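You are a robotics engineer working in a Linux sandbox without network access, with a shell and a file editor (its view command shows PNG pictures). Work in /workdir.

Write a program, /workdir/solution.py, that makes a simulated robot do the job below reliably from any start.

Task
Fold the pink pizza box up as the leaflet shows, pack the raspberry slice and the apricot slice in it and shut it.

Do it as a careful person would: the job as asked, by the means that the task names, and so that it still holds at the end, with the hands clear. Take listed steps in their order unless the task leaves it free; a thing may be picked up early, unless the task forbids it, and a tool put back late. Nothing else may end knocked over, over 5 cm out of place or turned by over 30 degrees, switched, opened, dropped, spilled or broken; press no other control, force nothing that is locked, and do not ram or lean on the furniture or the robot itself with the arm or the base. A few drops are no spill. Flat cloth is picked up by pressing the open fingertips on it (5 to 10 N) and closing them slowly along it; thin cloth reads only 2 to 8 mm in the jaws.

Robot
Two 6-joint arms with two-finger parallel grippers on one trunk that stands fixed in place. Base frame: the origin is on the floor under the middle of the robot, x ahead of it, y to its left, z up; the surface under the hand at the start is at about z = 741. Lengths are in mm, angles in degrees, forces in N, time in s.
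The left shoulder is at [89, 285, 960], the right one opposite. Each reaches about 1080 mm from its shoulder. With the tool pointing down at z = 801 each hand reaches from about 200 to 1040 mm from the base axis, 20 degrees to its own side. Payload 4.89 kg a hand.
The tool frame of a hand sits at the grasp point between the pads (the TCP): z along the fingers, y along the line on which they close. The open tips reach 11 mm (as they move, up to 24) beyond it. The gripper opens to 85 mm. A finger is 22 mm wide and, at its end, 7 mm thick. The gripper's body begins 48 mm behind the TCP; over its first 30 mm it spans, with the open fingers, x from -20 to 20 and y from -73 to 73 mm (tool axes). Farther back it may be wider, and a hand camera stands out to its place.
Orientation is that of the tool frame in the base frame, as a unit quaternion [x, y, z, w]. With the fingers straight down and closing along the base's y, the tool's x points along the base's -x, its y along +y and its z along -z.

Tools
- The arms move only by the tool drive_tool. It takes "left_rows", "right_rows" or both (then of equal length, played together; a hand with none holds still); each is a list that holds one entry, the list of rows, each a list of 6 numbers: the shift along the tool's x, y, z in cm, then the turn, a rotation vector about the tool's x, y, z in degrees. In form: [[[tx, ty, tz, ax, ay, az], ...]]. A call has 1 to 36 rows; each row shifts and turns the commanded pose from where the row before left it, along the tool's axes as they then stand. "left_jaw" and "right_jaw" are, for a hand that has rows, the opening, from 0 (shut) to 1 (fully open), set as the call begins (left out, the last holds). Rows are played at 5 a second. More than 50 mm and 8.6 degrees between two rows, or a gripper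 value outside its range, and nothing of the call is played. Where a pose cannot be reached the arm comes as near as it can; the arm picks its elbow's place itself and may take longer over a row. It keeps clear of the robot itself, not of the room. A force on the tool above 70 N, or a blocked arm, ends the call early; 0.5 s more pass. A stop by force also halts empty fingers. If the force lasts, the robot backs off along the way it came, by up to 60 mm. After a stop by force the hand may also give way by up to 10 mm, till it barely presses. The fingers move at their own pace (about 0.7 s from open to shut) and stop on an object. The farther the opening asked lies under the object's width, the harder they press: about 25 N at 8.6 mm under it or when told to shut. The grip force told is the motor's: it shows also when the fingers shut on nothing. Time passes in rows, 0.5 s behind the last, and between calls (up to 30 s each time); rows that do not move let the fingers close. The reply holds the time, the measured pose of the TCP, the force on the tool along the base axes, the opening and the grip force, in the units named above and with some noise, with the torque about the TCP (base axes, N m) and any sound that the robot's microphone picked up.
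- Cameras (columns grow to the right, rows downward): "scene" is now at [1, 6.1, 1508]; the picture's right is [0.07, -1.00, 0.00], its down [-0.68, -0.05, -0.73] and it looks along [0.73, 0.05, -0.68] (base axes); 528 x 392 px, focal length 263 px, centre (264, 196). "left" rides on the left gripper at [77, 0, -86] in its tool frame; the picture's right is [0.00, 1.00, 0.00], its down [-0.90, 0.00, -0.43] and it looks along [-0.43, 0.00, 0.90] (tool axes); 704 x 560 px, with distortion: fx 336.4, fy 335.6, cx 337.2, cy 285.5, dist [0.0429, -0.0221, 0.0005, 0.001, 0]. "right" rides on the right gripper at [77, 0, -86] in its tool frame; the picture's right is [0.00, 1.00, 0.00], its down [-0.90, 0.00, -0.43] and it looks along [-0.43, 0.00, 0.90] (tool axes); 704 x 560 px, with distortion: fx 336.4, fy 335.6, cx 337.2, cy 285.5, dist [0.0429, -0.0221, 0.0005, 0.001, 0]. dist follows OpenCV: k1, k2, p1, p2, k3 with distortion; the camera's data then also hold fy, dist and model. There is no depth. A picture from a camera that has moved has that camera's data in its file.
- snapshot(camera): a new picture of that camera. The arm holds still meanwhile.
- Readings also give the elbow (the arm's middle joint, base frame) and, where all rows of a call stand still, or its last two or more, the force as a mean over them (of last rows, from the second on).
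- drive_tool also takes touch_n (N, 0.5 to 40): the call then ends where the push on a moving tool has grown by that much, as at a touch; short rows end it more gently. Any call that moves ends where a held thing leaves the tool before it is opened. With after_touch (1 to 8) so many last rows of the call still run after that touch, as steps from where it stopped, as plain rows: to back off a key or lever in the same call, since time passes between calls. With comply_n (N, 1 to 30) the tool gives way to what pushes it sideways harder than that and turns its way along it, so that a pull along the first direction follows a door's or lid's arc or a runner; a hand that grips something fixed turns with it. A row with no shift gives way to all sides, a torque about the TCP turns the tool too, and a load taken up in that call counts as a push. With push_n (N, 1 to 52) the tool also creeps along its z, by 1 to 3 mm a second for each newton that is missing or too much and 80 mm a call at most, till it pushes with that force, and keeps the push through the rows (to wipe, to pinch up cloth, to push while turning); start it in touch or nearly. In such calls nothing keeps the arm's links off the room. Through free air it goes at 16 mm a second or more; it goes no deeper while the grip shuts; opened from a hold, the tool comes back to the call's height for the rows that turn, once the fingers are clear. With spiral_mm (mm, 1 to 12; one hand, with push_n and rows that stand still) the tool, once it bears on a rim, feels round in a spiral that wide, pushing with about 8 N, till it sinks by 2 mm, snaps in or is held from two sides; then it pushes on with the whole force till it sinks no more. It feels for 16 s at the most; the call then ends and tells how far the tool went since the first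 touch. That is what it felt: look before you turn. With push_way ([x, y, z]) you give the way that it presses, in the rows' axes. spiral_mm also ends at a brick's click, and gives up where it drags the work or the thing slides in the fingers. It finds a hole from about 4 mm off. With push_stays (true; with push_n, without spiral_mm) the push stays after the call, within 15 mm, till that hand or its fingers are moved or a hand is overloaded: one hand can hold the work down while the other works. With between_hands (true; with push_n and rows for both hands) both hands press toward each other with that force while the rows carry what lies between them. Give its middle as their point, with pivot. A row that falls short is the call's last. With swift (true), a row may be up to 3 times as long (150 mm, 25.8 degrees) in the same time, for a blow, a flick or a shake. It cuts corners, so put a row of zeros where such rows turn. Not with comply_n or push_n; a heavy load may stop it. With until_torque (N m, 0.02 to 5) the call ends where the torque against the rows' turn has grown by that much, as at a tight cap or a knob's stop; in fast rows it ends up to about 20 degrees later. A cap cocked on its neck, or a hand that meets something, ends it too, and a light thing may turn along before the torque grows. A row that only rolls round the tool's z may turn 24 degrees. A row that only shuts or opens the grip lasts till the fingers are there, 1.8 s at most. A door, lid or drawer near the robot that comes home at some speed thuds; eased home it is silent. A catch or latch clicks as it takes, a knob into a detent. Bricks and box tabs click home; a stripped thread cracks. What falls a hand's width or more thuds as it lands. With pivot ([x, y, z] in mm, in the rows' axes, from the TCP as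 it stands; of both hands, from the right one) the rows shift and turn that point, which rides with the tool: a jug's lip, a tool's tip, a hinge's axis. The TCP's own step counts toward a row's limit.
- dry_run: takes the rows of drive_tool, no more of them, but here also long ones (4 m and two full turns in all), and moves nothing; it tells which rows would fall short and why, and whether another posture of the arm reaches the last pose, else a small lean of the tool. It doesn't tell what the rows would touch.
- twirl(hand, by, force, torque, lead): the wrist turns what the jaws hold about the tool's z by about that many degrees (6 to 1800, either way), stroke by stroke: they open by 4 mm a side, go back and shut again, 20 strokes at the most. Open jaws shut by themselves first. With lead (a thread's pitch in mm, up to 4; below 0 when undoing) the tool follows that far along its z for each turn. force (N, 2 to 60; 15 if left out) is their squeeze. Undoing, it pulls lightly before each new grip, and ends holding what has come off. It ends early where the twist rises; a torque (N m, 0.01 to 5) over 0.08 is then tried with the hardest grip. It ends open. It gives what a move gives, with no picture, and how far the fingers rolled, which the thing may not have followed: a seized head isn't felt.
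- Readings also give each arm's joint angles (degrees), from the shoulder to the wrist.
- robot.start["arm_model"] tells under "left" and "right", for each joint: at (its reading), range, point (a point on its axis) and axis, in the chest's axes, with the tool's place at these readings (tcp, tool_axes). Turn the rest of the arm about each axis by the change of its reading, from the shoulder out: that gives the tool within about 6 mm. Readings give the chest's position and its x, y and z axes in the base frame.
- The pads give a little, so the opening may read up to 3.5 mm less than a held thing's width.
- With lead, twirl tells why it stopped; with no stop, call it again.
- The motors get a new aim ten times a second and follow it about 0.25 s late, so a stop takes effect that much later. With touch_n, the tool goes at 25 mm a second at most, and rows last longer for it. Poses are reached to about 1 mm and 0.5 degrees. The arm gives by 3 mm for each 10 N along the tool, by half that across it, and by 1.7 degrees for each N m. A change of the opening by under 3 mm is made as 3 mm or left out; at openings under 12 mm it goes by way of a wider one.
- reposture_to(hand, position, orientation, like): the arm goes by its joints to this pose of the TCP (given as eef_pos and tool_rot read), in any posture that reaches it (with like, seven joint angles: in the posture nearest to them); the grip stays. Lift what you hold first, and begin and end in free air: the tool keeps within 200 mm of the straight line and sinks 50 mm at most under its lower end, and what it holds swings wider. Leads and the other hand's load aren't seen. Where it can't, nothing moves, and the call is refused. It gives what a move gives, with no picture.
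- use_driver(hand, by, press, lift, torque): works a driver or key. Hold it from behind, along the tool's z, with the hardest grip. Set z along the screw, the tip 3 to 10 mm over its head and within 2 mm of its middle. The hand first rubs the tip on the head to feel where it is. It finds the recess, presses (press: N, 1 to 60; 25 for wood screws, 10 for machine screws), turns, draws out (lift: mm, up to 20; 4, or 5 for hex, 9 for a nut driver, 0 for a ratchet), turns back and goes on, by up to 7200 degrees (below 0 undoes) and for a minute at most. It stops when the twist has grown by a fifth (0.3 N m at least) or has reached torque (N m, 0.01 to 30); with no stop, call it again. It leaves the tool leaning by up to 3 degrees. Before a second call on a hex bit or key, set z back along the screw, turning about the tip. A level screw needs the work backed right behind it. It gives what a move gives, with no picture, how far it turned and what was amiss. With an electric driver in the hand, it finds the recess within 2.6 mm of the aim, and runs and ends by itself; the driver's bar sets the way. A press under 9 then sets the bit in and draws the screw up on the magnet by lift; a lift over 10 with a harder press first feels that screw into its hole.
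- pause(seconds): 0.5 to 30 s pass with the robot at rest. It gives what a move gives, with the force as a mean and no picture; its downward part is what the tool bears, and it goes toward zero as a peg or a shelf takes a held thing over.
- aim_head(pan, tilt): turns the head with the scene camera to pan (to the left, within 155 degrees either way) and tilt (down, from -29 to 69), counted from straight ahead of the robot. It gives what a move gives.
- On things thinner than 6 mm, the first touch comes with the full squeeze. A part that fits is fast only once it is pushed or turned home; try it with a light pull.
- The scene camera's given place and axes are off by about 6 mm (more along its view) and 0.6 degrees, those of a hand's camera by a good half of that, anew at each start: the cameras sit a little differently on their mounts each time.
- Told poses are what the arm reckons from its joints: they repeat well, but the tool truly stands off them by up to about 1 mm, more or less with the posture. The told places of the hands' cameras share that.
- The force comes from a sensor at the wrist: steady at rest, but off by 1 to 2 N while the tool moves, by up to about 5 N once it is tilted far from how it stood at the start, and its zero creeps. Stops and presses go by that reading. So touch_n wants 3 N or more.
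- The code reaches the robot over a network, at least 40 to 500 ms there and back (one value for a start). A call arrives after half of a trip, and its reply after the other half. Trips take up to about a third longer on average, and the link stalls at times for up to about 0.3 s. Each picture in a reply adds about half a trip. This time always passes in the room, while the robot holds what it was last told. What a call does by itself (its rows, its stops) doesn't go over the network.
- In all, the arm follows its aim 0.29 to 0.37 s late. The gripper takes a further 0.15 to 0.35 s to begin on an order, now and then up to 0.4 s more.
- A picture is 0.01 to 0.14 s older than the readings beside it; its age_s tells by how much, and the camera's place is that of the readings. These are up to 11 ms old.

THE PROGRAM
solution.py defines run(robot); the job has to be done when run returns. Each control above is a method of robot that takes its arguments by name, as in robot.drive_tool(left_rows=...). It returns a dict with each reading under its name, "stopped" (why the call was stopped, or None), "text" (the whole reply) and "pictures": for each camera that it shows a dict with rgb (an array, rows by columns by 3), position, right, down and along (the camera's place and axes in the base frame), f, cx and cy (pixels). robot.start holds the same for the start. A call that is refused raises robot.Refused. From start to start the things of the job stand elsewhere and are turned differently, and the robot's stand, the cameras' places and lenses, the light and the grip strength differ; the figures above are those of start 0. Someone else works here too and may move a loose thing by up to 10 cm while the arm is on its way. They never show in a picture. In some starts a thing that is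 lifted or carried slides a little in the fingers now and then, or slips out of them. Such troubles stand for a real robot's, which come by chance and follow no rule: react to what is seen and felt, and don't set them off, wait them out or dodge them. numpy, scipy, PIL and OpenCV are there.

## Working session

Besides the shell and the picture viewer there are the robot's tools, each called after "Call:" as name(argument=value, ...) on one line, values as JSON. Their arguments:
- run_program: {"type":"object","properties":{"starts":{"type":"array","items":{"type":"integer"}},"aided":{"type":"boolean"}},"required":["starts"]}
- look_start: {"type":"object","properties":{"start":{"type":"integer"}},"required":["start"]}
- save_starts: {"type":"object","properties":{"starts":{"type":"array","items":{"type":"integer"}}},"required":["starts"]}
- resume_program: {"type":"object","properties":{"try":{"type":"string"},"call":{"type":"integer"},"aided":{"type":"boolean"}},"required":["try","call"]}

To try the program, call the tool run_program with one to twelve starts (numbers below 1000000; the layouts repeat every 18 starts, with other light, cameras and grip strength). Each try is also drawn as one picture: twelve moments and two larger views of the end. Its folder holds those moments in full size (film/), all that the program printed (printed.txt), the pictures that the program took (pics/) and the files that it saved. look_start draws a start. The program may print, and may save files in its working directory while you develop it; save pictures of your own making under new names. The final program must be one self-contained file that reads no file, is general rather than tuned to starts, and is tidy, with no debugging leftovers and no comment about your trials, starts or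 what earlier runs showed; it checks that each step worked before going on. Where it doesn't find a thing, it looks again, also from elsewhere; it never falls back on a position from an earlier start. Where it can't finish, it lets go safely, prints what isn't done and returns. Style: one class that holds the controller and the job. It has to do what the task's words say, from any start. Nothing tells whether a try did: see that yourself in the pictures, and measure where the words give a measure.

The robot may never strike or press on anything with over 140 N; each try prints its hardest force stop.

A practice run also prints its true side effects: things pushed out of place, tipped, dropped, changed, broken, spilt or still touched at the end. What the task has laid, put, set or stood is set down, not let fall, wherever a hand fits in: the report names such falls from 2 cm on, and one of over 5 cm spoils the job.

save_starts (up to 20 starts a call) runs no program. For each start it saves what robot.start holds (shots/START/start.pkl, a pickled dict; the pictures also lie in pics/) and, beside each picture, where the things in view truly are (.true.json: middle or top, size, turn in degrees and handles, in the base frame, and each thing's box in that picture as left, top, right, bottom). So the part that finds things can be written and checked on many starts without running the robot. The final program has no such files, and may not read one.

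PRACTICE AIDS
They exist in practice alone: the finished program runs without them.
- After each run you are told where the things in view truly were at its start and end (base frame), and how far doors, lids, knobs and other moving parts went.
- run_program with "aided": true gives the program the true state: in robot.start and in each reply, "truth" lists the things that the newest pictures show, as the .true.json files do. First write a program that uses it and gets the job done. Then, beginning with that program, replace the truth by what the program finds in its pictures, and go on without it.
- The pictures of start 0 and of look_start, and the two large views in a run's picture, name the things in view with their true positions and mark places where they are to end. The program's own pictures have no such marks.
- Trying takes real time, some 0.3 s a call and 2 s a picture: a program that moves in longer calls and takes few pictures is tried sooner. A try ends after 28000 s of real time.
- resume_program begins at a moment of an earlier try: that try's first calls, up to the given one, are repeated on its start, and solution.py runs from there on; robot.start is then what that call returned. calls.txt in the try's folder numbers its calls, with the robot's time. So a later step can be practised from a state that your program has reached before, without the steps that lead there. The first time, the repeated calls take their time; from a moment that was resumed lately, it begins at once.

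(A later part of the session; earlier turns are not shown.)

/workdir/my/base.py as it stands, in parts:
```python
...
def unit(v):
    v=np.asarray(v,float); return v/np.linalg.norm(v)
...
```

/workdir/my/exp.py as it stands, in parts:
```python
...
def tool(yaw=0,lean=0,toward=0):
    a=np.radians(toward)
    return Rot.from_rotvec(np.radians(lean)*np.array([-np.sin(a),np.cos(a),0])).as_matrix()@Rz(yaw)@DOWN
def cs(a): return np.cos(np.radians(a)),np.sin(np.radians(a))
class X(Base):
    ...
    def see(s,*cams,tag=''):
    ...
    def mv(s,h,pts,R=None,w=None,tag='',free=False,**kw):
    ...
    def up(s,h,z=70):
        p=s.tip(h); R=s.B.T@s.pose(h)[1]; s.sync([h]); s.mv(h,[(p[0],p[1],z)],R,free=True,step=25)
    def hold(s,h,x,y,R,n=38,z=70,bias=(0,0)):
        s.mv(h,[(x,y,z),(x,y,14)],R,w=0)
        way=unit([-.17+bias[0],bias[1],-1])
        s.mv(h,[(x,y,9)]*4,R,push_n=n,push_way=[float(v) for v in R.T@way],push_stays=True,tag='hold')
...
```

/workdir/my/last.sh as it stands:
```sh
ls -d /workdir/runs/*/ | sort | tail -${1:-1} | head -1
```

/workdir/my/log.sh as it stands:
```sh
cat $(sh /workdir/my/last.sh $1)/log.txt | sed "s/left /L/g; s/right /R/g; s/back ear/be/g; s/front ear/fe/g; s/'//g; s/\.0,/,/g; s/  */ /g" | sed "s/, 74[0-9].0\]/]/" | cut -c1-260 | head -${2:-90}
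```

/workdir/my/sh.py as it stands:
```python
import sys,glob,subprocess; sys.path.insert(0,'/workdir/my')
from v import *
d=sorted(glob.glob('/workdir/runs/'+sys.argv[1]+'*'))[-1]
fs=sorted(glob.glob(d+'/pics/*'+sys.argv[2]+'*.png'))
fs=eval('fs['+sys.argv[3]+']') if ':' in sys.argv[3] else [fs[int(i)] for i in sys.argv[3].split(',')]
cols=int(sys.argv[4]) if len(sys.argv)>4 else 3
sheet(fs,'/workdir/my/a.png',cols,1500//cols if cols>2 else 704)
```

```bash
cd /workdir && sh my/log.sh 1 70 | sed -E 's/[LR](fe): [0-9.]*,? ?//g; s/(front wall|inner wall|wall top): [0-9.]*,? ?//g';  tail -3 runs/022*/calls.txt; python3 my/sh.py 022 left -8,-6,-4,-1 2
```

```text
 T [[709, 172], 4, 0] {Lbe: 84.7, Llid wing: 87.6, Lside: 89.5, lid flap: 91.9, Rbe: 86.2, Rlid wing: 89, Rside: 89.5, }
 T [[709, 172], 4, 0] {Lbe: 84.7, Llid wing: 87.6, Lside: 89.5, lid flap: 91.9, Rbe: 86.2, Rlid wing: 89, Rside: 89.5, }
 478.1 Rtip [ -1.1 152.1 107.1] err [ -0.8 2. -22.7] F [0.5 0.5 1.1] w 0.0 19.0
hold 482.7 Rtip [ -1.5 -58.4 47. ] err [-1.5 -0.5 -2.1] F [-0.3 -0.3 20.1] w 0.0 16.8
 T [[708, 172], 4, 0] {Lbe: 84.7, Llid wing: 87.6, Lside: 89.5, lid flap: 91.9, Rbe: 86.2, Rlid wing: 89, Rside: 89.5, }
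up 491.1 Ltip [ 0.7 77.9 152. ] err [ 0.7 1. -0.5] F [-0.3 0. -0.9] w 0.0 22.1
 T [[708, 172], 4, 0] {back wall: 4.8, Lbe: 84.7, Llid wing: 87.6, Lside: 89.5, lid: 22.2, Rbe: 86.2, Rlid wing: 89, Rside: 89.5, }
lid 495.7 Ltip [ 0.2 26. 138. ] err [ 0.2 1.6 -0.1] F [-0.1 -0.6 -0.1] w 0.0 21.0
 T [[708, 172], 4, 0] {back wall: 4.8, Lbe: 84.7, Llid wing: 87.6, Lside: 89.5, lid: 22.2, Rbe: 86.2, Rlid wing: 89, Rside: 89.5, }
lid 501.2 Ltip [ 0.2 -14.3 97.2] err [ 0.2 0.7 -0.4] F [-0.5 -0.4 -0.1] w 0.0 21.3
 T [[708, 172], 4, 0] {back wall: 4.8, Lbe: 84.7, Llid wing: 87.6, Lside: 89.5, lid: 22.2, Rbe: 86.2, Rlid wing: 89, Rside: 89.5, }
lid 505.4 Ltip [ 0.8 -19.5 75.4] err [ 0.8 1.3 -0.6] F [-0.2 -0.2 0. ] w 0.0 21.7
 T [[708, 172], 4, 0] {back wall: 4.8, Lbe: 84.7, Llid wing: 87.6, Lside: 89.5, lid: 22.2, Rbe: 86.2, Rlid wing: 89, Rside: 89.5, }
lid 509.4 Ltip [ 1.5 -23.4 65. ] err [1.4 1.9 4.1] F [-1.4 3.5 8.4] w 0.0 22.0
 T [[708, 171], 4, 0] {back wall: 4.9, Lbe: 84.7, Llid wing: 87.6, Lside: 89.5, lid: 22.2, Rbe: 86.2, Rlid wing: 89, Rside: 89.5, }
lid 513.7 Ltip [ 3. -30.7 60.9] err [ 2.8 2.5 11.3] F [-1.6 10.9 21.6] w 0.0 22.0
 T [[708, 171], 4, 2] {back wall: 4.9, Lbe: 84.7, Lside: 89.5, lid: 22.2, Rbe: 86.2, Rlid wing: 89, Rside: 89.5, }
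lid 517.5 Ltip [ 4. -31.3 55.9] err [ 3.8 3.2 14. ] F [-2.4 13.6 27.3] w 0.0 21.3
 T [[709, 171], 4, 4] {back wall: 5, Lbe: 84.7, Lside: 89.5, lid: 22.2, Rbe: 86.2, Rlid wing: 89, Rside: 89.5, }
lid 521.4 Ltip [ 1.8 -29. 41.4] err [1.8 5. 2.6] F [-0.1 14.7 6.2] w 0.0 21.7
 T [[709, 170], 4, 3] {back wall: 5.5, Lbe: 84.7, Lside: 89.5, lid: 22.2, Rbe: 86.2, Rlid wing: 89, Rside: 89.5, }
lid 525.2 Ltip [ 1.8 -29.4 39.4] err [1.8 4.8 4.6] F [-0.9 15.2 7.6] w 0.0 21.8
 T [[709, 170], 4, 3] {back wall: 5.5, Lbe: 84.7, Lside: 89.5, lid: 22.2, Rbe: 86.2, Rlid wing: 89, Rside: 89.5, }
off 530.3 Ltip [ 0.9 -30.4 81.2] err [ 0.9 2.6 -0.6] F [-0.5 4.2 -1. ] w 0.0 21.1
 T [[709, 170], 4, 0] {back wall: 5.8, Lbe: 84.7, Llid wing: 87.6, Lside: 89.5, lid: 22.2, lid flap: 91.7, Rbe: 86.2, Rlid wing: 89, Rside: 89.5, }
292 530.8 s snapshot
293 531.3 s snapshot
294 532.0 s snapshot
```

View /workdir/my/a.png

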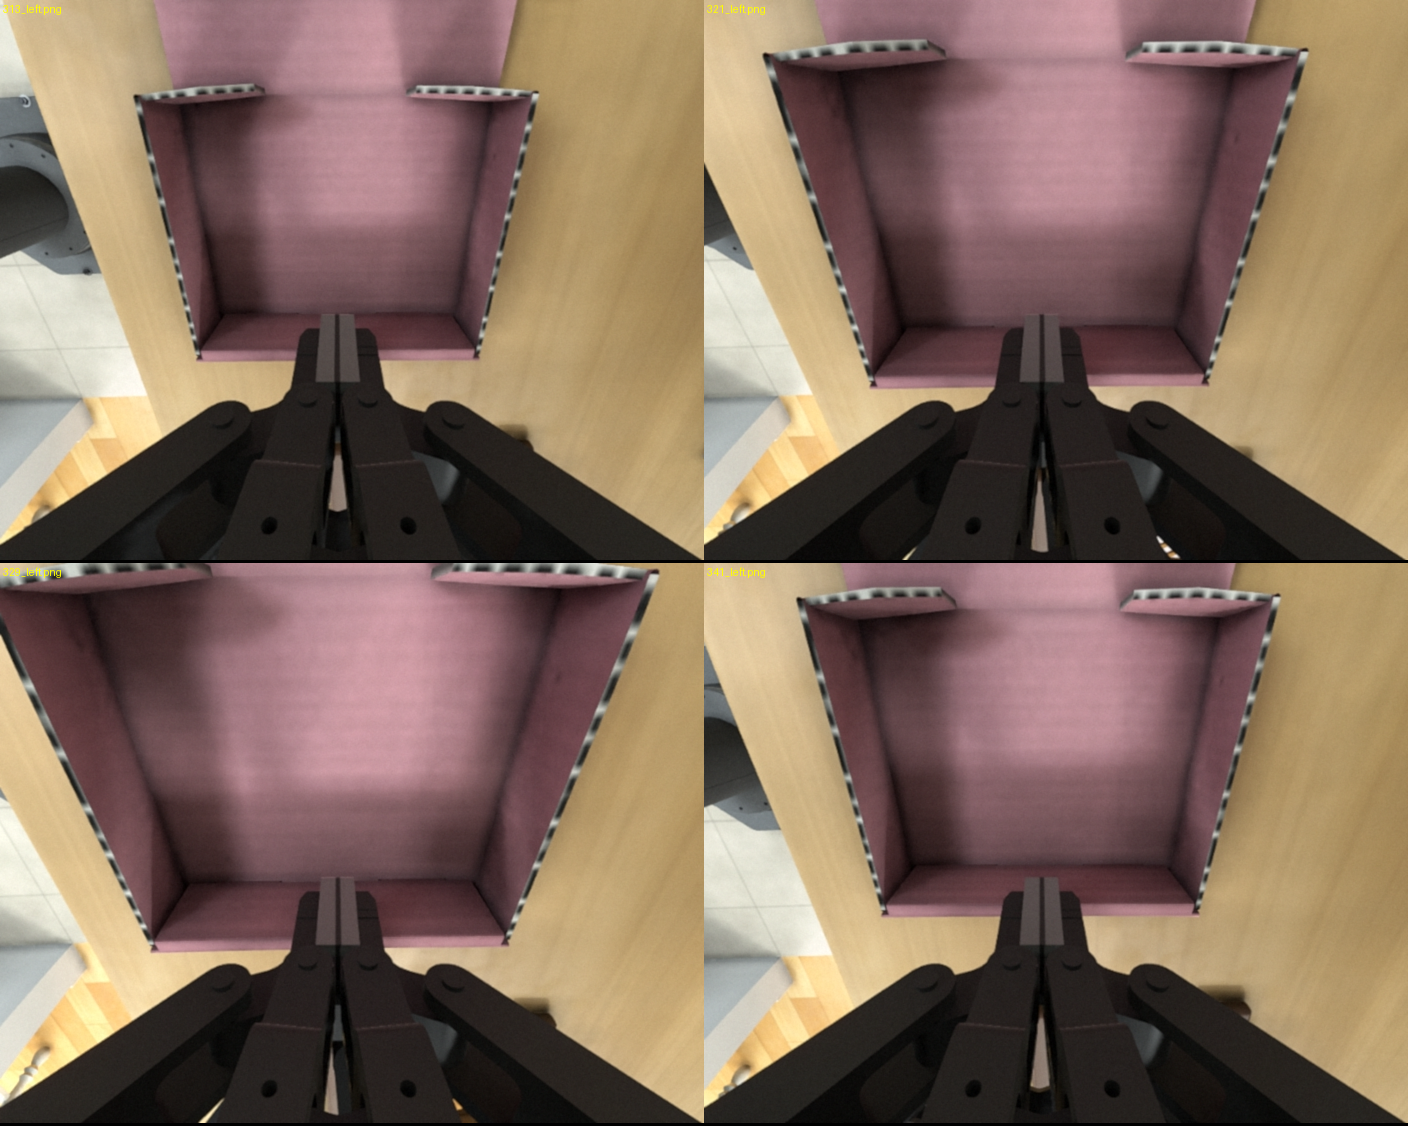

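```bash
cd /workdir
cat my/base.py my/exp.py > solution.py; cat >> solution.py <<'EOF'
def run(robot):
    s=X(robot); s.z=742.8; s.see(); h='left'
    HR=tool(90,35,-90); HL=tool(-90,30,90); D=tool(); J=tool(-90)
    s.up('right',130); s.mv('right',[(0,100,120),(0,-58,110),(0,-58,55)],HR)
    s.mv('right',[(0,-58,50)]*4,HR,push_n=22,push_way=[float(v) for v in HR.T@unit([-.17,0,-1])],push_stays=True,tag='hold'); s.see('right')
    s.mv(h,[(0,236.5,60)]*3+[(0,236.5,10)],D,w=30)
    s.mv(h,[(0,236.5,10)]*5,D,w=0,tag='grip')
    way=[((0,69+(167.5+min(2,a/3))*cs(a)[0]-8.6*cs(a)[1],1.4+(167.5+min(2,a/3))*cs(a)[1]+8.6*cs(a)[0]),tool(0,a,-90)) for a in range(0,41,4)]
    s.mv(h,way+way[-1:]*2,tag='raise'); s.see('scene','left')
    s.mv(h,way[-1:]*3,w=30)
    s.mv(h,[((0,180,170),D),((0,270,150),HL)]); s.see('scene')
    way=[]
    for a in range(15,46,5):
        y,z=69+169*cs(a)[0],169*cs(a)[1]; d=28+a/5
        way.append((0,y-d*.5+9.5,z-d*.866-5.5))
    s.mv(h,[(0,260,60)]*2+[(0,245,20)]+way+way[-1:]*2,HL,w=0,step=15,tag='ramp'); s.see('scene')
    def lp(b,g,r,lean,dz=0):
        q=np.array([69,1.4])+39*np.array(cs(b))+r*np.array(cs(g))+1.4*np.array(cs(g-90))
        return (0,q[0]+11*cs(lean)[0],q[1]+dz-11*cs(lean)[1]),tool(-90,lean,90)
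    for way in ([(60,60,100,30),(75,75,95,30),(90,92,92,30)],[(90,100,92,25),(91,110,92,20),(91,120,92,15)],[(91,130,92,10),(91,140,92,5),(88,150,92,0)],[(84,158,92,0),(82,162,92,0)],[(82,166,92,0),(82,170,92,0)],[(86,174,92,0),(90,176,92,0)],[(91,180,92,0)],[(91,180,92,0,-3)],[(91,180,92,0,-7)]):
        way=[lp(*a) for a in way]
        s.mv(h,way+way[-1:]*3,step=8,tag='lid'); s.see('scene','left')
        if np.linalg.norm(s.last['left_force'])>25: break
    s.mv(h,[lp(91,180,92,0,60)],step=5,tag='off'); s.see('scene','left','right')
EOF
```

```text
(no output)
```

Call:
resume_program(try="021_start1", call=248, aided=true)

```text
start 1: the program ran to its end; ended at 550 s after 47 calls; force stops 0; side effects: bake box roll is still touched; picture: runs/023_start1/film.png
truly, at the start (base frame, mm): pink pizza box middle [782.0, 185.0, 744.0], turned 5.0 degrees; raspberry slice middle [850.0, -71.0, 763.0], turned 172.0 degrees; pink pizza box inside top [782.0, 187.0, 746.0], turned 5.0 degrees; apricot slice middle [812.0, -152.0, 763.0], turned 9.0 degrees; pink pizza box left back ear middle [674.0, 264.0, 744.0], turned to 0.0 degrees (shut 90.0, open 0.0); pink pizza box left side middle [681.0, 177.0, 744.0], turned to 0.0 degrees (shut 90.0, open 0.0); pastry board middle [807.0, -107.0, 749.0], turned -84.0 degrees; pink pizza box left lid wing middle [676.0, 352.0, 744.0], turned to 0.0 degrees (shut 90.0, open 0.0); pink pizza box left front ear middle [689.0, 87.0, 744.0], turned to -0.0 degrees (shut 90.0, open 0.0); pink pizza box back wall middle [774.0, 274.0, 744.0], turned to -0.0 degrees (shut 90.0, open 0.0); pink pizza box lid middle [767.0, 357.0, 744.0], turned to 0.0 degrees (shut 90.0, open 0.0); pink pizza box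 front wall middle [790.0, 97.0, 744.0], turned to -0.0 degrees (shut 90.0, open 0.0)
truly, at the end (base frame, mm): pink pizza box middle [708.0, 172.0, 745.0], turned 4.0 degrees; raspberry slice middle [850.0, -71.0, 763.0], turned 172.0 degrees; pink pizza box inside top [707.0, 174.0, 746.0], turned 4.0 degrees; apricot slice middle [812.0, -152.0, 763.0], turned 9.0 degrees; pink pizza box wall top middle [713.0, 106.0, 784.0], turned to 85.3 degrees (shut 90.0, open 0.0); pink pizza box front wall middle [713.0, 103.0, 764.0], turned to 89.2 degrees (shut 90.0, open 0.0); pink pizza box inner wall middle [712.0, 110.0, 765.0], turned to 93.7 degrees (shut 90.0, open 0.0); pink pizza box right front ear middle [770.0, 111.0, 764.0], turned to 89.5 degrees (shut 90.0, open 0.0); pink pizza box left front ear middle [655.0, 102.0, 764.0], turned to 89.5 degrees (shut 90.0, open 0.0); pink pizza box right side middle [789.0, 178.0, 764.0], turned to 89.5 degrees (shut 90.0, open 0.0); pink pizza box left side middle [626.0, 166.0, 764.0], turned to 89.5 degrees (shut 90.0, open 0.0); pink pizza box right back ear middle [762.0, 244.0, 764.0], turned to 86.2 degrees (shut 90.0, open 0.0); pink pizza box left back ear middle [643.0, 235.0, 764.0], turned to 84.6 degrees (shut 90.0, open 0.0); pink pizza box back wall middle [701.0, 261.0, 746.0], turned to 5.0 degrees (shut 90.0, open 0.0); pink pizza box lid middle [694.0, 344.0, 753.0], turned to -0.3 degrees (shut 90.0, open 0.0); pink pizza box right lid wing middle [771.0, 351.0, 768.0], turned to 89.0 degrees (shut 90.0, open 0.0)
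truly, parts that move: pink pizza box left back ear turns from 90 (shut) to 0 (open) degrees: 0 at the start, 0 to 84.7 on the way, 84.6 at the end; pink pizza box left side turns from 90 (shut) to 0 (open) degrees: 0 at the start, 0 to 89.5 on the way, 89.5 at the end; pink pizza box left lid wing turns from 90 (shut) to 0 (open) degrees: 0 at the start, 0 to 87.6 on the way, 87.6 at the end; pink pizza box left front ear turns from 90 (shut) to 0 (open) degrees: -0 at the start, -0 to 89.5 on the way, 89.5 at the end; pink pizza box back wall turns from 90 (shut) to 0 (open) degrees: -0 at the start, -0.1 to 24.4 on the way, 5 at the end; pink pizza box lid turns from 90 (shut) to 0 (open) degrees: 0 at the start, -0.3 to 15.1 on the way, -0.3 at the end; pink pizza box front wall turns from 90 (shut) to 0 (open) degrees: -0 at the start, -0 to 90 on the way, 89.2 at the end; pink pizza box lid flap turns from 90 (shut) to 0 (open) degrees: 91.9 at the start, 88.4 to 91.9 on the way, 91.9 at the end
```

```bash
cd /workdir && sh my/log.sh 1 70 | sed -E 's/[LR](fe): [0-9.]*,? ?//g; s/(front wall|inner wall|wall top): [0-9.]*,? ?//g';  tail -3 runs/023*/calls.txt; python3 my/sh.py 023 left -11,-9,-7,-5,-3,-1 3
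```

```text
 T [[709, 172], 4, 0] {Lbe: 84.7, Llid wing: 87.6, Lside: 89.5, lid flap: 91.9, Rbe: 86.2, Rlid wing: 89, }
 T [[709, 172], 4, 0] {Lbe: 84.7, Llid wing: 87.6, Lside: 89.5, lid flap: 91.9, Rbe: 86.2, Rlid wing: 89, }
 478.1 Rtip [ -1.1 152.1 107.1] err [ -0.8 2. -22.7] F [0.5 0.5 1.1] w 0.0 19.0
hold 482.7 Rtip [ -1.2 -58.7 47.8] err [-1.2 -0.8 -2.3] F [-0.6 -0.7 19.8] w 0.0 16.8
 T [[708, 172], 4, 0] {Lbe: 84.7, Llid wing: 87.6, Lside: 89.5, lid flap: 91.9, Rbe: 86.2, Rlid wing: 89, Rside: 89.5, }
grip 490.4 Ltip [ 0.6 236. 9.7] err [ 0.5 -0.5 -0.1] F [-0.2 -3. 0.1] w 3.2 21.9
raise 494.1 Ltip [ 0.7 194.8 116. ] err [ 0.7 1.4 -0.9] F [ 1.2 1.5 -0.7] w 3.2 21.5
 T [[708, 172], 4, 2] {back wall: 24.4, Lbe: 84.7, Llid wing: 87.6, Lside: 89.5, lid: 15.1, lid flap: 88.4, Rbe: 86.2, Rlid wing: 89, Rside: 89.5, }
 T [[708, 172], 4, 0] {back wall: 5.1, Lbe: 84.7, Llid wing: 87.6, Lside: 89.5, lid flap: 89.3, Rbe: 86.2, Rlid wing: 89, Rside: 89.5, }
ramp 508.1 Ltip [ 1. 180.5 81.7] err [ 0.9 1.1 -0.3] F [ 0.7 -0.4 -0.2] w 0.0 22.1
 T [[708, 172], 4, 0] {back wall: 4.9, Lbe: 84.7, Llid wing: 87.6, Lside: 89.5, lid flap: 91.9, Rbe: 86.2, Rlid wing: 89, Rside: 89.5, }
lid 513.5 Ltip [ 0.6 77.6 126. ] err [ 0.5 1. -1. ] F [-0.4 0.3 0. ] w 0.0 22.0
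 T [[708, 172], 4, 0] {back wall: 4.9, Lbe: 84.7, Llid wing: 87.6, Lside: 89.5, lid flap: 91.9, Rbe: 86.2, Rlid wing: 89, Rside: 89.5, }
lid 518.1 Ltip [ 0.4 35.3 117.2] err [ 0.5 1.2 -0.7] F [ 0.1 -0.4 0.3] w 0.0 22.0
 T [[708, 172], 4, 0] {back wall: 4.9, Lbe: 84.7, Lside: 89.5, Rbe: 86.2, Rlid wing: 89, Rside: 89.5, }
lid 522.8 Ltip [ 1.2 3.2 86.9] err [ 1.1 0.8 -0.7] F [ 0.2 -0.5 -0.1] w 0.0 22.3
 T [[708, 172], 4, 0] {back wall: 4.9, Lbe: 84.7, Lside: 89.5, Rbe: 86.2, Rlid wing: 89, Rside: 89.5, }
lid 526.4 Ltip [ 0.9 -0.5 69.1] err [ 0.8 1.2 -0.7] F [-1.2 -0.9 -0.9] w 0.0 22.1
 T [[708, 172], 4, 0] {back wall: 5, Lbe: 84.7, Lside: 89.5, Rbe: 86.2, Rlid wing: 89, Rside: 89.5, }
lid 529.7 Ltip [ 0.5 -3.8 56.7] err [ 0.4 1.2 -0.7] F [-0.5 -0.4 -0.2] w 0.0 22.2
 T [[708, 172], 4, 0] {back wall: 5, Lbe: 84.7, Lside: 89.5, Rbe: 86.2, Rlid wing: 89, Rside: 89.5, }
lid 533.0 Ltip [ 0.6 -10.5 48. ] err [ 0.5 1.2 -0.2] F [-0. -0.7 -0.1] w 0.0 22.0
 T [[708, 172], 4, 0] {back wall: 5, Lbe: 84.7, Lside: 89.5, Rbe: 86.2, Rlid wing: 89, Rside: 89.5, }
lid 536.2 Ltip [ 1. -11.6 41. ] err [ 0.9 1.1 -0.8] F [-0.3 -0.7 -0.2] w 0.0 21.9
 T [[708, 172], 4, 0] {back wall: 5, Lbe: 84.7, Lside: 89.5, Rbe: 86.2, Rlid wing: 89, Rside: 89.5, }
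lid 539.4 Ltip [ 0.6 -11.6 38.3] err [ 0.5 1.1 -0.5] F [-0.2 -1.2 -0.1] w 0.0 21.7
 T [[708, 172], 4, 0] {back wall: 5, Lbe: 84.7, Lside: 89.5, Rbe: 86.2, Rlid wing: 89, Rside: 89.5, }
lid 542.5 Ltip [ 0.6 -11.5 34.3] err [ 0.5 1.2 -0.5] F [-0.2 -1.5 -0.3] w 0.0 21.5
 T [[708, 172], 4, 0] {back wall: 5, Lbe: 84.6, Lside: 89.5, Rbe: 86.2, Rlid wing: 89, Rside: 89.5, }
off 547.7 Ltip [ 0.4 -11.8 100.8] err [ 0.3 0.9 -1. ] F [ 0. -1.2 -0.9] w 0.0 22.1
 T [[708, 172], 4, 0] {back wall: 5, Lbe: 84.6, Lside: 89.5, Rbe: 86.2, Rlid wing: 89, Rside: 89.5, }
293 548.1 s snapshot
294 548.7 s snapshot
295 549.4 s snapshot
```

```bash
cd /workdir && python3 - <<'EOF'
s=open('solution.py').read()
s=s.replace("tool(0,a,-90)) for a in range(0,41,4)]","tool(0,a*.68,-90)) for a in range(0,57,4)]")
s=s.replace("s.mv(h,[((0,180,170),D),((0,270,150),HL)]); s.see('scene')","s.mv(h,[((0,150,185),tool(0,30,-90)),((0,280,150),HL)]); s.see('scene')\n    if s.T['back wall']['now']<9: return")
s=s.replace("[(0,260,60)]*2+[(0,245,20)]+way","[(0,275,60)]*2+[(0,255,9)]+way").replace("z-d*.866-5.5))","max(9,z-d*.866-5.5)))")
open('solution.py','w').write(s)
EOF
```

```text
(no output)
```

Call:
resume_program(try="021_start1", call=248, aided=true)

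```text
start 1: the program ran to its end; ended at 532 s after 32 calls; force stops 0; side effects: bake box roll is still touched; bake box lid is still touched; picture: runs/024_start1/film.png
truly, at the start (base frame, mm): pink pizza box middle [782.0, 185.0, 744.0], turned 5.0 degrees; raspberry slice middle [850.0, -71.0, 763.0], turned 172.0 degrees; pink pizza box inside top [782.0, 187.0, 746.0], turned 5.0 degrees; apricot slice middle [812.0, -152.0, 763.0], turned 9.0 degrees; pink pizza box left back ear middle [674.0, 264.0, 744.0], turned to 0.0 degrees (shut 90.0, open 0.0); pink pizza box left side middle [681.0, 177.0, 744.0], turned to 0.0 degrees (shut 90.0, open 0.0); pastry board middle [807.0, -107.0, 749.0], turned -84.0 degrees; pink pizza box left lid wing middle [676.0, 352.0, 744.0], turned to 0.0 degrees (shut 90.0, open 0.0); pink pizza box left front ear middle [689.0, 87.0, 744.0], turned to -0.0 degrees (shut 90.0, open 0.0); pink pizza box back wall middle [774.0, 274.0, 744.0], turned to -0.0 degrees (shut 90.0, open 0.0); pink pizza box lid middle [767.0, 357.0, 744.0], turned to 0.0 degrees (shut 90.0, open 0.0); pink pizza box front wall middle [790.0, 97.0, 744.0], turned to -0.0 degrees (shut 90.0, open 0.0)
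truly, at the end (base frame, mm): pink pizza box middle [708.0, 172.0, 745.0], turned 4.0 degrees; raspberry slice middle [850.0, -71.0, 763.0], turned 172.0 degrees; apricot slice middle [812.0, -152.0, 763.0], turned 9.0 degrees; pink pizza box wall top middle [713.0, 106.0, 784.0], turned to 85.2 degrees (shut 90.0, open 0.0); pink pizza box lid flap middle [711.0, 123.0, 842.0], turned to 81.4 degrees (shut 90.0, open 0.0); pink pizza box front wall middle [713.0, 102.0, 764.0], turned to 89.5 degrees (shut 90.0, open 0.0); pink pizza box inner wall middle [712.0, 110.0, 765.0], turned to 93.7 degrees (shut 90.0, open 0.0); pink pizza box lid middle [706.0, 187.0, 818.0], turned to 57.2 degrees (shut 90.0, open 0.0); pink pizza box right lid wing middle [784.0, 183.0, 808.0], turned to 89.0 degrees (shut 90.0, open 0.0); pink pizza box left lid wing middle [630.0, 171.0, 808.0], turned to 87.6 degrees (shut 90.0, open 0.0); pink pizza box right side middle [789.0, 178.0, 764.0], turned to 89.5 degrees (shut 90.0, open 0.0); pink pizza box left side middle [626.0, 165.0, 764.0], turned to 89.5 degrees (shut 90.0, open 0.0); pink pizza box back wall middle [702.0, 240.0, 764.0], turned to 89.8 degrees (shut 90.0, open 0.0); pink pizza box right back ear middle [762.0, 242.0, 764.0], turned to 89.5 degrees (shut 90.0, open 0.0); pink pizza box left back ear middle [643.0, 233.0, 764.0], turned to 89.5 degrees (shut 90.0, open 0.0); pastry board middle [807.0, -107.0, 749.0], turned -84.0 degrees
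truly, parts that move: pink pizza box left back ear turns from 90 (shut) to 0 (open) degrees: 0 at the start, 0 to 90.1 on the way, 89.5 at the end; pink pizza box left side turns from 90 (shut) to 0 (open) degrees: 0 at the start, 0 to 89.5 on the way, 89.5 at the end; pink pizza box left lid wing turns from 90 (shut) to 0 (open) degrees: 0 at the start, 0 to 87.6 on the way, 87.6 at the end; pink pizza box left front ear turns from 90 (shut) to 0 (open) degrees: -0 at the start, -0 to -0 on the way, -0 at the end; pink pizza box back wall turns from 90 (shut) to 0 (open) degrees: -0 at the start, -0.1 to 90.7 on the way, 89.8 at the end; pink pizza box lid turns from 90 (shut) to 0 (open) degrees: 0 at the start, -1.9 to 68.4 on the way, 57.2 at the end; pink pizza box front wall turns from 90 (shut) to 0 (open) degrees: -0 at the start, -0 to 89.7 on the way, 89.5 at the end; pink pizza box lid flap turns from 90 (shut) to 0 (open) degrees: 91.9 at the start, 68.8 to 91.9 on the way, 81.4 at the end
```

```bash
cd /workdir && sh my/log.sh 1 70 | sed -E 's/[LR](fe): [0-9.]*,? ?//g; s/(front wall|inner wall|wall top): [0-9.]*,? ?//g';  tail -3 runs/024*/calls.txt; python3 my/sh.py 024 left -11,-9,-7,-5,-3,-1 3
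```

```text
 T [[709, 172], 4, 0] {Lbe: 84.7, Llid wing: 87.6, Lside: 89.5, lid flap: 91.9, Rbe: 86.2, Rlid wing: 89, }
 T [[709, 172], 4, 0] {Lbe: 84.7, Llid wing: 87.6, Lside: 89.5, lid flap: 91.9, Rbe: 86.2, Rlid wing: 89, }
 478.1 Rtip [ -1.1 152.1 107.4] err [ -0.8 2. -22.4] F [0.4 0.7 1.1] w 0.0 19.0
hold 482.7 Rtip [ -0.9 -58.1 47.9] err [-1. -0.2 -2.2] F [ 1.6 -0.2 19.1] w 0.0 16.8
 T [[708, 171], 4, 0] {Lbe: 84.7, Llid wing: 87.6, Lside: 89.5, lid flap: 91.9, Rbe: 86.2, Rlid wing: 89, Rside: 89.5, }
grip 490.4 Ltip [ 0.8 236.8 9.7] err [ 0.6 0.3 -0.1] F [-0.2 -1.7 -0.2] w 3.2 21.9
raise 494.9 Ltip [ 0.6 157.5 146.9] err [0.7 0.8 0.3] F [ 1.5 -0.1 -0.7] w 3.2 21.5
 T [[707, 172], 4, 0] {back wall: 44.9, Lbe: 85.4, Llid wing: 87.6, Lside: 89.5, lid: 14, lid flap: 68.8, Rbe: 86.2, Rlid wing: 89, Rside: 89.5, }
 T [[707, 172], 4, 0] {back wall: 12.7, Lbe: 84.8, Llid wing: 87.6, Lside: 89.5, lid: -1.9, lid flap: 78.9, Rbe: 86.2, Rlid wing: 89, Rside: 89.5, }
ramp 507.9 Ltip [ 0.9 179.7 82.6] err [0.9 0.2 0.6] F [ 0.1 -0.1 -0.4] w 0.0 17.3
 T [[707, 172], 4, 1] {back wall: 38.4, Lbe: 84.8, Llid wing: 87.6, Lside: 89.5, lid: 7.4, lid flap: 78.9, Rbe: 86.2, Rlid wing: 89, Rside: 89.5, }
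lid 513.4 Ltip [ 0.4 77.4 127.6] err [0.4 0.7 0.6] F [-0.3 0.7 0.2] w 0.0 16.7
 T [[707, 172], 4, 1] {back wall: 83.5, Lbe: 89, Llid wing: 87.6, Lside: 89.5, lid: 9.6, lid flap: 78.9, Rbe: 89, Rlid wing: 89, Rside: 89.5, }
lid 518.0 Ltip [ 0.1 35. 118.5] err [0.1 1. 0.6] F [0.2 1.3 1. ] w 0.0 17.2
 T [[707, 172], 4, 1] {back wall: 90.7, Lbe: 90.1, Llid wing: 87.6, Lside: 89.5, lid: 28.4, lid flap: 78.9, Rbe: 90.1, Rlid wing: 89, Rside: 89.5, }
lid 522.5 Ltip [ 0.7 2.8 88.7] err [0.5 0.5 1.1] F [ 0.1 -0.1 1.4] w 0.0 17.4
 T [[707, 172], 4, 0] {back wall: 90.6, Lbe: 90, Llid wing: 87.6, Lside: 89.5, lid: 58.4, lid flap: 78.9, Rbe: 90, Rlid wing: 89, Rside: 89.5, }
lid 526.0 Ltip [ 0.5 3.2 80.8] err [ 0.3 4.8 11. ] F [-8.3 13.4 24.1] w 0.0 17.2
 T [[708, 172], 4, 0] {back wall: 85.5, Lbe: 89.1, Llid wing: 87.6, Lside: 89.5, lid: 68.4, lid flap: 69.1, Rbe: 89.1, Rlid wing: 89, Rside: 89.5, }
off 529.8 Ltip [ 0.2 -12.1 102.3] err [0.2 0.6 0.5] F [ 0.2 0.1 -0.4] w 0.0 16.9
 T [[708, 172], 4, 0] {back wall: 89.8, Lbe: 89.5, Llid wing: 87.6, Lside: 89.5, lid: 57.2, lid flap: 81.4, Rbe: 89.5, Rlid wing: 89, Rside: 89.5, }
278 530.2 s snapshot
279 530.9 s snapshot
280 531.5 s snapshotTraceback (most recent call last):
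  File "/workdir/my/sh.py", line 5, in <module>
    fs=eval('fs['+sys.argv[3]+']') if ':' in sys.argv[3] else [fs[int(i)] for i in sys.argv[3].split(',')]
                                                               ~~^^^^^^^^
IndexError: list index out of range
```

```bash
cd /workdir
cat >> my/exp.py <<'EOF'
    def lp(s,b,g,r,lean,dz=0):
        q=np.array([69,1.4])+39*np.array(cs(b))+r*np.array(cs(g))+1.4*np.array(cs(g-90))
        return (0,q[0]+11*cs(lean)[0],q[1]+dz-11*cs(lean)[1]),tool(-90,lean,90)
EOF
cat my/base.py my/exp.py > solution.py; cat >> solution.py <<'EOF'
def run(robot):
    s=X(robot); s.z=742.8; s.see(); h='left'; lp=s.lp
    HR=tool(90,35,-90); HL=tool(-90,30,90); D=tool(); J=tool(-90)
    s.up('right',130); s.mv('right',[(0,100,120),(0,-58,110),(0,-58,55)],HR)
    s.mv('right',[(0,-58,50)]*4,HR,push_n=22,push_way=[float(v) for v in HR.T@unit([-.17,0,-1])],push_stays=True,tag='hold'); s.see('right')
    s.mv(h,[(-77,200,60)]*3+[(-77,185,12)],HL,w=30)
    s.mv(h,[(-77,185,12)]*5,HL,w=0,tag='grip')
    way=[((-77,69+(116+min(1,a/6))*cs(a)[0]-10.6*cs(a)[1],1.4+(116+min(1,a/6))*cs(a)[1]+10.6*cs(a)[0]),tool(-90,30-a*.67,90)) for a in range(0,91,5)]
    s.mv(h,way[:8]+way[7:8]*2,tag='raise'); s.see('scene','left')
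    s.mv(h,way[8:]+way[-1:]*2,tag='raise'); s.see('scene','left')
    s.mv(h,way[-1:]*4,w=30)
    s.mv(h,[((-77,50,185),J),((0,270,170),HL)]); s.see('scene')
    if s.T['back wall']['now']<25: return
    s.mv(h,[(0,240,80)]*2+[(0,200,70),(0,180,82)],HL,w=0,step=15,tag='ramp')
    def do(*ways):
      for way in ways:
        way=[lp(*a) for a in way]
        s.mv(h,way+way[-1:]*3,step=8,tag='lid'); s.see('scene','left')
        if np.linalg.norm(s.last['left_force'])>25: break
    do([(60,60,100,30),(75,75,95,30),(90,92,92,30),(90,100,92,25),(91,110,92,20),(91,120,92,15),(91,130,92,10),(90,142,92,5)])
    s.mv('right',[(0,-58,62),(0,-90,62)],HR,free=True); s.mv('right',[(0,-90,22),(0,-80,22)],HR,step=6,tag='stop'); s.see('right')
    do([(86,150,92,0),(82,158,92,0),(80,162,92,0)],[(80,166,92,0),(80,170,92,0)],[(85,174,92,0),(90,176,92,0)],[(91,180,92,0)],[(91,180,92,0,-3)],[(91,180,92,0,-7)])
    s.mv(h,[lp(91,180,92,0,60)],step=5,tag='off'); s.see('scene','left','right')
EOF
```

```text
(no output)
```

Call:
resume_program(try="021_start1", call=248, aided=true)

```text
start 1: the program ran to its end; ended at 529 s after 25 calls; force stops 1, the hardest at 80 N; side effects: bake box back is still touched; bake box lid is still touched; bake box flap is still touched; picture: runs/025_start1/film.png
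truly, at the start (base frame, mm): pink pizza box middle [782.0, 185.0, 744.0], turned 5.0 degrees; raspberry slice middle [850.0, -71.0, 763.0], turned 172.0 degrees; pink pizza box inside top [782.0, 187.0, 746.0], turned 5.0 degrees; apricot slice middle [812.0, -152.0, 763.0], turned 9.0 degrees; pink pizza box left back ear middle [674.0, 264.0, 744.0], turned to 0.0 degrees (shut 90.0, open 0.0); pink pizza box left side middle [681.0, 177.0, 744.0], turned to 0.0 degrees (shut 90.0, open 0.0); pastry board middle [807.0, -107.0, 749.0], turned -84.0 degrees; pink pizza box left lid wing middle [676.0, 352.0, 744.0], turned to 0.0 degrees (shut 90.0, open 0.0); pink pizza box left front ear middle [689.0, 87.0, 744.0], turned to -0.0 degrees (shut 90.0, open 0.0); pink pizza box back wall middle [774.0, 274.0, 744.0], turned to -0.0 degrees (shut 90.0, open 0.0); pink pizza box lid middle [767.0, 357.0, 744.0], turned to 0.0 degrees (shut 90.0, open 0.0); pink pizza box front wall middle [790.0, 97.0, 744.0], turned to -0.0 degrees (shut 90.0, open 0.0)
truly, at the end (base frame, mm): pink pizza box middle [722.0, 8.0, 744.0], turned 6.0 degrees; raspberry slice middle [858.0, -116.0, 763.0], turned 173.0 degrees; pink pizza box inside top [721.0, 10.0, 746.0], turned 6.0 degrees; pink pizza box lid middle [715.0, 69.0, 846.0], turned to 15.2 degrees (shut 90.0, open 0.0); pink pizza box back wall middle [714.0, 79.0, 764.0], turned to 85.2 degrees (shut 90.0, open 0.0); pink pizza box lid flap middle [718.0, 45.0, 900.0], turned to 115.4 degrees (shut 90.0, open 0.0); pink pizza box right back ear middle [774.0, 80.0, 764.0], turned to 89.1 degrees (shut 90.0, open 0.0); pink pizza box left back ear middle [655.0, 68.0, 764.0], turned to 89.1 degrees (shut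 90.0, open 0.0); pink pizza box right lid wing middle [794.0, 63.0, 846.0], turned to 89.0 degrees (shut 90.0, open 0.0); pink pizza box left lid wing middle [640.0, 46.0, 846.0], turned to 87.6 degrees (shut 90.0, open 0.0); pink pizza box right side middle [803.0, 17.0, 764.0], turned to 89.2 degrees (shut 90.0, open 0.0); pink pizza box left side middle [640.0, 0.0, 764.0], turned to 89.2 degrees (shut 90.0, open 0.0); pink pizza box inner wall middle [728.0, -53.0, 764.0], turned to 86.4 degrees (shut 90.0, open 0.0); pink pizza box wall top middle [729.0, -57.0, 783.0], turned to 92.5 degrees (shut 90.0, open 0.0); pastry board middle [815.0, -153.0, 749.0], turned -83.0 degrees; box leaflet middle [1093.0, 210.0, 876.0], turned -80.0 degrees
truly, parts that move: pink pizza box left back ear turns from 90 (shut) to 0 (open) degrees: 0 at the start, 0 to 90 on the way, 89.1 at the end; pink pizza box left side turns from 90 (shut) to 0 (open) degrees: 0 at the start, 0 to 89.5 on the way, 89.2 at the end; pink pizza box left lid wing turns from 90 (shut) to 0 (open) degrees: 0 at the start, 0 to 90.2 on the way, 87.6 at the end; pink pizza box left front ear turns from 90 (shut) to 0 (open) degrees: -0 at the start, -0 to 90.1 on the way, 89.5 at the end; pink pizza box back wall turns from 90 (shut) to 0 (open) degrees: -0 at the start, -0.1 to 90.6 on the way, 85.2 at the end; pink pizza box lid turns from 90 (shut) to 0 (open) degrees: 0 at the start, -4.6 to 50.9 on the way, 15.2 at the end; pink pizza box front wall turns from 90 (shut) to 0 (open) degrees: -0 at the start, -0 to 90.7 on the way, 89.2 at the end; pink pizza box lid flap turns from 90 (shut) to 0 (open) degrees: 91.9 at the start, 89 to 115.4 on the way, 115.4 at the end
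```

```bash
cd /workdir && sh my/log.sh 1 70 | sed -E 's/[LR](fe): [0-9.]*,? ?//g; s/(front wall|inner wall|wall top): [0-9.]*,? ?//g';  tail -3 runs/025*/calls.txt; python3 my/sh.py 025 left -6: 3
```

```text
 T [[709, 172], 4, 0] {Lbe: 84.7, Llid wing: 87.6, Lside: 89.5, lid flap: 91.9, Rbe: 86.2, Rlid wing: 89, }
 T [[709, 172], 4, 0] {Lbe: 84.7, Llid wing: 87.6, Lside: 89.5, lid flap: 91.9, Rbe: 86.2, Rlid wing: 89, }
 478.1 Rtip [ -1.1 152.1 107.4] err [ -0.8 2. -22.4] F [0.4 0.7 1.1] w 0.0 19.0
hold 482.7 Rtip [ -0.9 -58.1 47.9] err [-1. -0.2 -2.2] F [ 1.6 -0.2 19.1] w 0.0 16.8
 T [[708, 171], 4, 0] {Lbe: 84.7, Llid wing: 87.6, Lside: 89.5, lid flap: 91.9, Rbe: 86.2, Rlid wing: 89, Rside: 89.5, }
grip 488.7 Ltip [-76. 184.9 10.9] err [ 1. 0. -1.] F [-0.8 0.1 0.7] w 2.8 21.3
raise 491.8 Ltip [-76.6 162.4 77.6] err [0.4 3.3 0.5] F [-2.1 7.2 -0.7] w 2.8 21.9
 T [[709, 170, 750.0], 4, 5] {back wall: 21.5, Lbe: 84.7, Llid wing: 90.2, Lside: 89.5, lid: 4.5, lid flap: 91.9, Rbe: 86.2, Rlid wing: 89, Rside: 89.5, }
raise 496.7 Ltip [-76.8 59.9 119.2] err [0.1 1.2 0.8] F [-3.5 3.6 -0.7] w 2.8 21.8
 T [[709, 169], 4, 2] {back wall: 89.7, Lbe: 89.5, Llid wing: 90.2, Lside: 89.5, lid: -4.6, lid flap: 89.3, Rbe: 89.5, Rside: 89.5, }
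 T [[709, 169], 4, 0] {back wall: 38.7, Lbe: 84.8, Lside: 89.5, lid flap: 89, Rbe: 86.3, Rlid wing: 89, Rside: 89.5, }
ramp 510.6 Ltip [ 0.1 179.5 82.3] err [ 0.1 -0.4 0.2] F [0. 0.1 0.2] w 0.0 21.4
lid 518.3 Ltip [ 0.7 9.5 97.2] err [ 0.5 1.2 -0. ] F [0.1 0.3 1.7] w 0.0 17.3
 T [[709, 169], 4, 0] {back wall: 90.6, Lbe: 90, Llid wing: 87.6, Lside: 89.5, lid: 50.8, lid flap: 89, Rbe: 90.1, Rlid wing: 89, Rside: 89.5, }
 521.2 Rtip [ -3. -90.8 48.1] err [ -3. -0.9 -14. ] F [0.9 0. 0.9] w 0.0 19.8
stop 523.7 Rtip [ -0.6 -79.6 21.3] err [-0.6 0.5 -0.6] F [ 0.6 -0. 0.6] w 0.0 19.6
 T [[715, 56], 5, 0] {back wall: 55.2, Lbe: 86.5, Llid wing: 87.6, Lside: 89.5, lid: 26.3, lid flap: 89, Rbe: 86.5, Rlid wing: 89, Rside: 89.5, }
STOP stopped in row 19 (Lhand): the force on the tool passed its limit at 80 N (the reading
lid 529.1 Ltip [ 6.7 27.5 93.3] err [ 6.5 26.5 23.7] F [-2.6 4.7 2.9] w 0.0 16.7
271 523.7 s drive_tool
272 524.2 s snapshot
273 529.1 s drive_tool
```

```bash
cd /workdir
cat my/base.py my/exp.py > solution.py; cat >> solution.py <<'EOF'
def run(robot):
    s=X(robot); s.z=742.8; s.see(); h='left'; lp=s.lp
    HR=tool(90,30,-90); HL=tool(-90,30,90); D=tool(); J=tool(-90)
    L=32; pt=lambda u,z:(0,236.5+u+11,z); top=lambda a:pt(L*cs(a)[0]-8,1.4+L*cs(a)[1]-1.4*cs(a)[0])
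    s.mv(h,[pt(8,24),pt(2,24),pt(-10,24)]+[top(a) for a in range(135,191,6)]+[top(190)]*3,J,step=8,tag='over'); s.see('scene','left')
    s.mv(h,[top(140),pt(-16,38),pt(-16,70)],J); s.see('scene','left')
    s.up('right',130); s.mv('right',[(0,100,120),(0,-10,110)],HR); s.hold('right',0,-10,HR,n=30)
    s.mv(h,[(-77,190,60)]*3+[(-77,175,12)],HL,w=30)
    s.mv(h,[(-77,175,12)]*5,HL,w=0,tag='grip')
    way=[((-77,69+(106+min(1,a/6))*cs(a)[0]-10.6*cs(a)[1],1.4+(106+min(1,a/6))*cs(a)[1]+10.6*cs(a)[0]),tool(-90,30-a,90)) for a in range(0,61,5)]
    s.mv(h,way+way[-1:]*2,tag='raise'); s.see('scene','left')
    s.mv(h,way[-1:]*4,w=30)
    s.mv(h,[((-77,90,150),J),((0,280,150),HL)]); s.see('scene')
    if s.T['back wall']['now']<9: return
    ramp=[]
    for a in range(15,46,5):
        y,z=69+169*cs(a)[0],169*cs(a)[1]; d=28+a/5
        ramp.append(((0,y-d*.5+9.5,max(9,z-d*.866-5.5)),HL))
    ramp=[((0,275,60),HL)]*2+[((0,255,9),HL)]+ramp+[lp(60,60,100,30),lp(75,75,95,30),lp(90,92,92,30),lp(90,102,92,25)]
    s.mv(h,ramp+ramp[-1:]*2,w=0,step=15,tag='ramp'); s.see('scene')
    s.mv(h,ramp[::-1][:8]+[((0,275,100),HL)]); s.see('scene')
    HC=tool(90,15,-90)
    s.up('right',110); s.mv('right',[(0,-76,80),(0,-76,47)],HC)
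    s.mv('right',[(0,-76,43)]*4,HC,push_n=22,push_way=[float(v) for v in HC.T@unit([-.17,0,-1])],push_stays=True,tag='hold'); s.see('right')
    s.mv(h,ramp[7:],step=15,tag='ramp'); s.see('scene')
    def do(*ways):
      for way in ways:
        way=[lp(*a) for a in way]
        s.mv(h,way+way[-1:]*3,step=8,tag='lid'); s.see('scene','left')
        if np.linalg.norm(s.last['left_force'])>20: break
    do([(91,110,92,20),(91,120,92,15),(91,130,92,15),(90,142,92,15)],[(88,150,92,15),(84,158,92,15),(83,162,92,15)],[(83,166,92,12),(83,170,92,10)],[(86,174,92,10),(90,176,92,10)],[(91,180,92,10,3)],[(91,180,92,10,0)],[(91,180,92,10,-4)])
    s.mv(h,[lp(91,180,92,10,60)],step=5,tag='off'); s.see('scene','left','right')
EOF
```

```text
(no output)
```

Call:
resume_program(try="021_start1", call=248, aided=true)

```text
start 1: the program ran to its end; ended at 567 s after 55 calls; force stops 0; side effects: bake box roll is still touched; bake box lid is still touched; picture: runs/026_start1/film.png
truly, at the start (base frame, mm): pink pizza box middle [782.0, 185.0, 744.0], turned 5.0 degrees; raspberry slice middle [850.0, -71.0, 763.0], turned 172.0 degrees; pink pizza box inside top [782.0, 187.0, 746.0], turned 5.0 degrees; apricot slice middle [812.0, -152.0, 763.0], turned 9.0 degrees; pink pizza box left back ear middle [674.0, 264.0, 744.0], turned to 0.0 degrees (shut 90.0, open 0.0); pink pizza box left side middle [681.0, 177.0, 744.0], turned to 0.0 degrees (shut 90.0, open 0.0); pastry board middle [807.0, -107.0, 749.0], turned -84.0 degrees; pink pizza box left lid wing middle [676.0, 352.0, 744.0], turned to 0.0 degrees (shut 90.0, open 0.0); pink pizza box left front ear middle [689.0, 87.0, 744.0], turned to -0.0 degrees (shut 90.0, open 0.0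); pink pizza box back wall middle [774.0, 274.0, 744.0], turned to -0.0 degrees (shut 90.0, open 0.0); pink pizza box lid middle [767.0, 357.0, 744.0], turned to 0.0 degrees (shut 90.0, open 0.0); pink pizza box front wall middle [790.0, 97.0, 744.0], turned to -0.0 degrees (shut 90.0, open 0.0)
truly, at the end (base frame, mm): pink pizza box middle [708.0, 172.0, 745.0], turned 4.0 degrees; raspberry slice middle [850.0, -71.0, 763.0], turned 172.0 degrees; apricot slice middle [812.0, -152.0, 763.0], turned 9.0 degrees; pink pizza box wall top middle [712.0, 107.0, 784.0], turned to 85.1 degrees (shut 90.0, open 0.0); pink pizza box front wall middle [712.0, 103.0, 764.0], turned to 90.6 degrees (shut 90.0, open 0.0); pink pizza box lid flap middle [711.0, 132.0, 834.0], turned to 100.2 degrees (shut 90.0, open 0.0); pink pizza box inner wall middle [712.0, 110.0, 765.0], turned to 93.8 degrees (shut 90.0, open 0.0); pink pizza box lid middle [707.0, 192.0, 816.0], turned to 67.9 degrees (shut 90.0, open 0.0); pink pizza box left lid wing middle [630.0, 177.0, 805.0], turned to 87.6 degrees (shut 90.0, open 0.0); pink pizza box right lid wing middle [784.0, 187.0, 805.0], turned to 89.0 degrees (shut 90.0, open 0.0); pink pizza box right side middle [789.0, 177.0, 764.0], turned to 89.5 degrees (shut 90.0, open 0.0); pink pizza box left side middle [626.0, 167.0, 764.0], turned to 89.5 degrees (shut 90.0, open 0.0); pink pizza box back wall middle [703.0, 244.0, 764.0], turned to 81.2 degrees (shut 90.0, open 0.0); pastry board middle [807.0, -107.0, 749.0], turned -84.0 degrees; box leaflet middle [1093.0, 210.0, 876.0], turned -80.0 degrees
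truly, parts that move: pink pizza box left back ear turns from 90 (shut) to 0 (open) degrees: 0 at the start, 0 to 90.1 on the way, 88.8 at the end; pink pizza box left side turns from 90 (shut) to 0 (open) degrees: 0 at the start, 0 to 89.5 on the way, 89.5 at the end; pink pizza box left lid wing turns from 90 (shut) to 0 (open) degrees: 0 at the start, 0 to 90.3 on the way, 87.6 at the end; pink pizza box left front ear turns from 90 (shut) to 0 (open) degrees: -0 at the start, -0 to -0 on the way, -0 at the end; pink pizza box back wall turns from 90 (shut) to 0 (open) degrees: -0 at the start, -0.1 to 90.7 on the way, 81.2 at the end; pink pizza box lid turns from 90 (shut) to 0 (open) degrees: 0 at the start, -1.3 to 92.7 on the way, 67.9 at the end; pink pizza box front wall turns from 90 (shut) to 0 (open) degrees: -0 at the start, -0 to 90.6 on the way, 90.6 at the end; pink pizza box lid flap turns from 90 (shut) to 0 (open) degrees: 91.9 at the start, 91.9 to 172 on the way, 100.2 at the end
```

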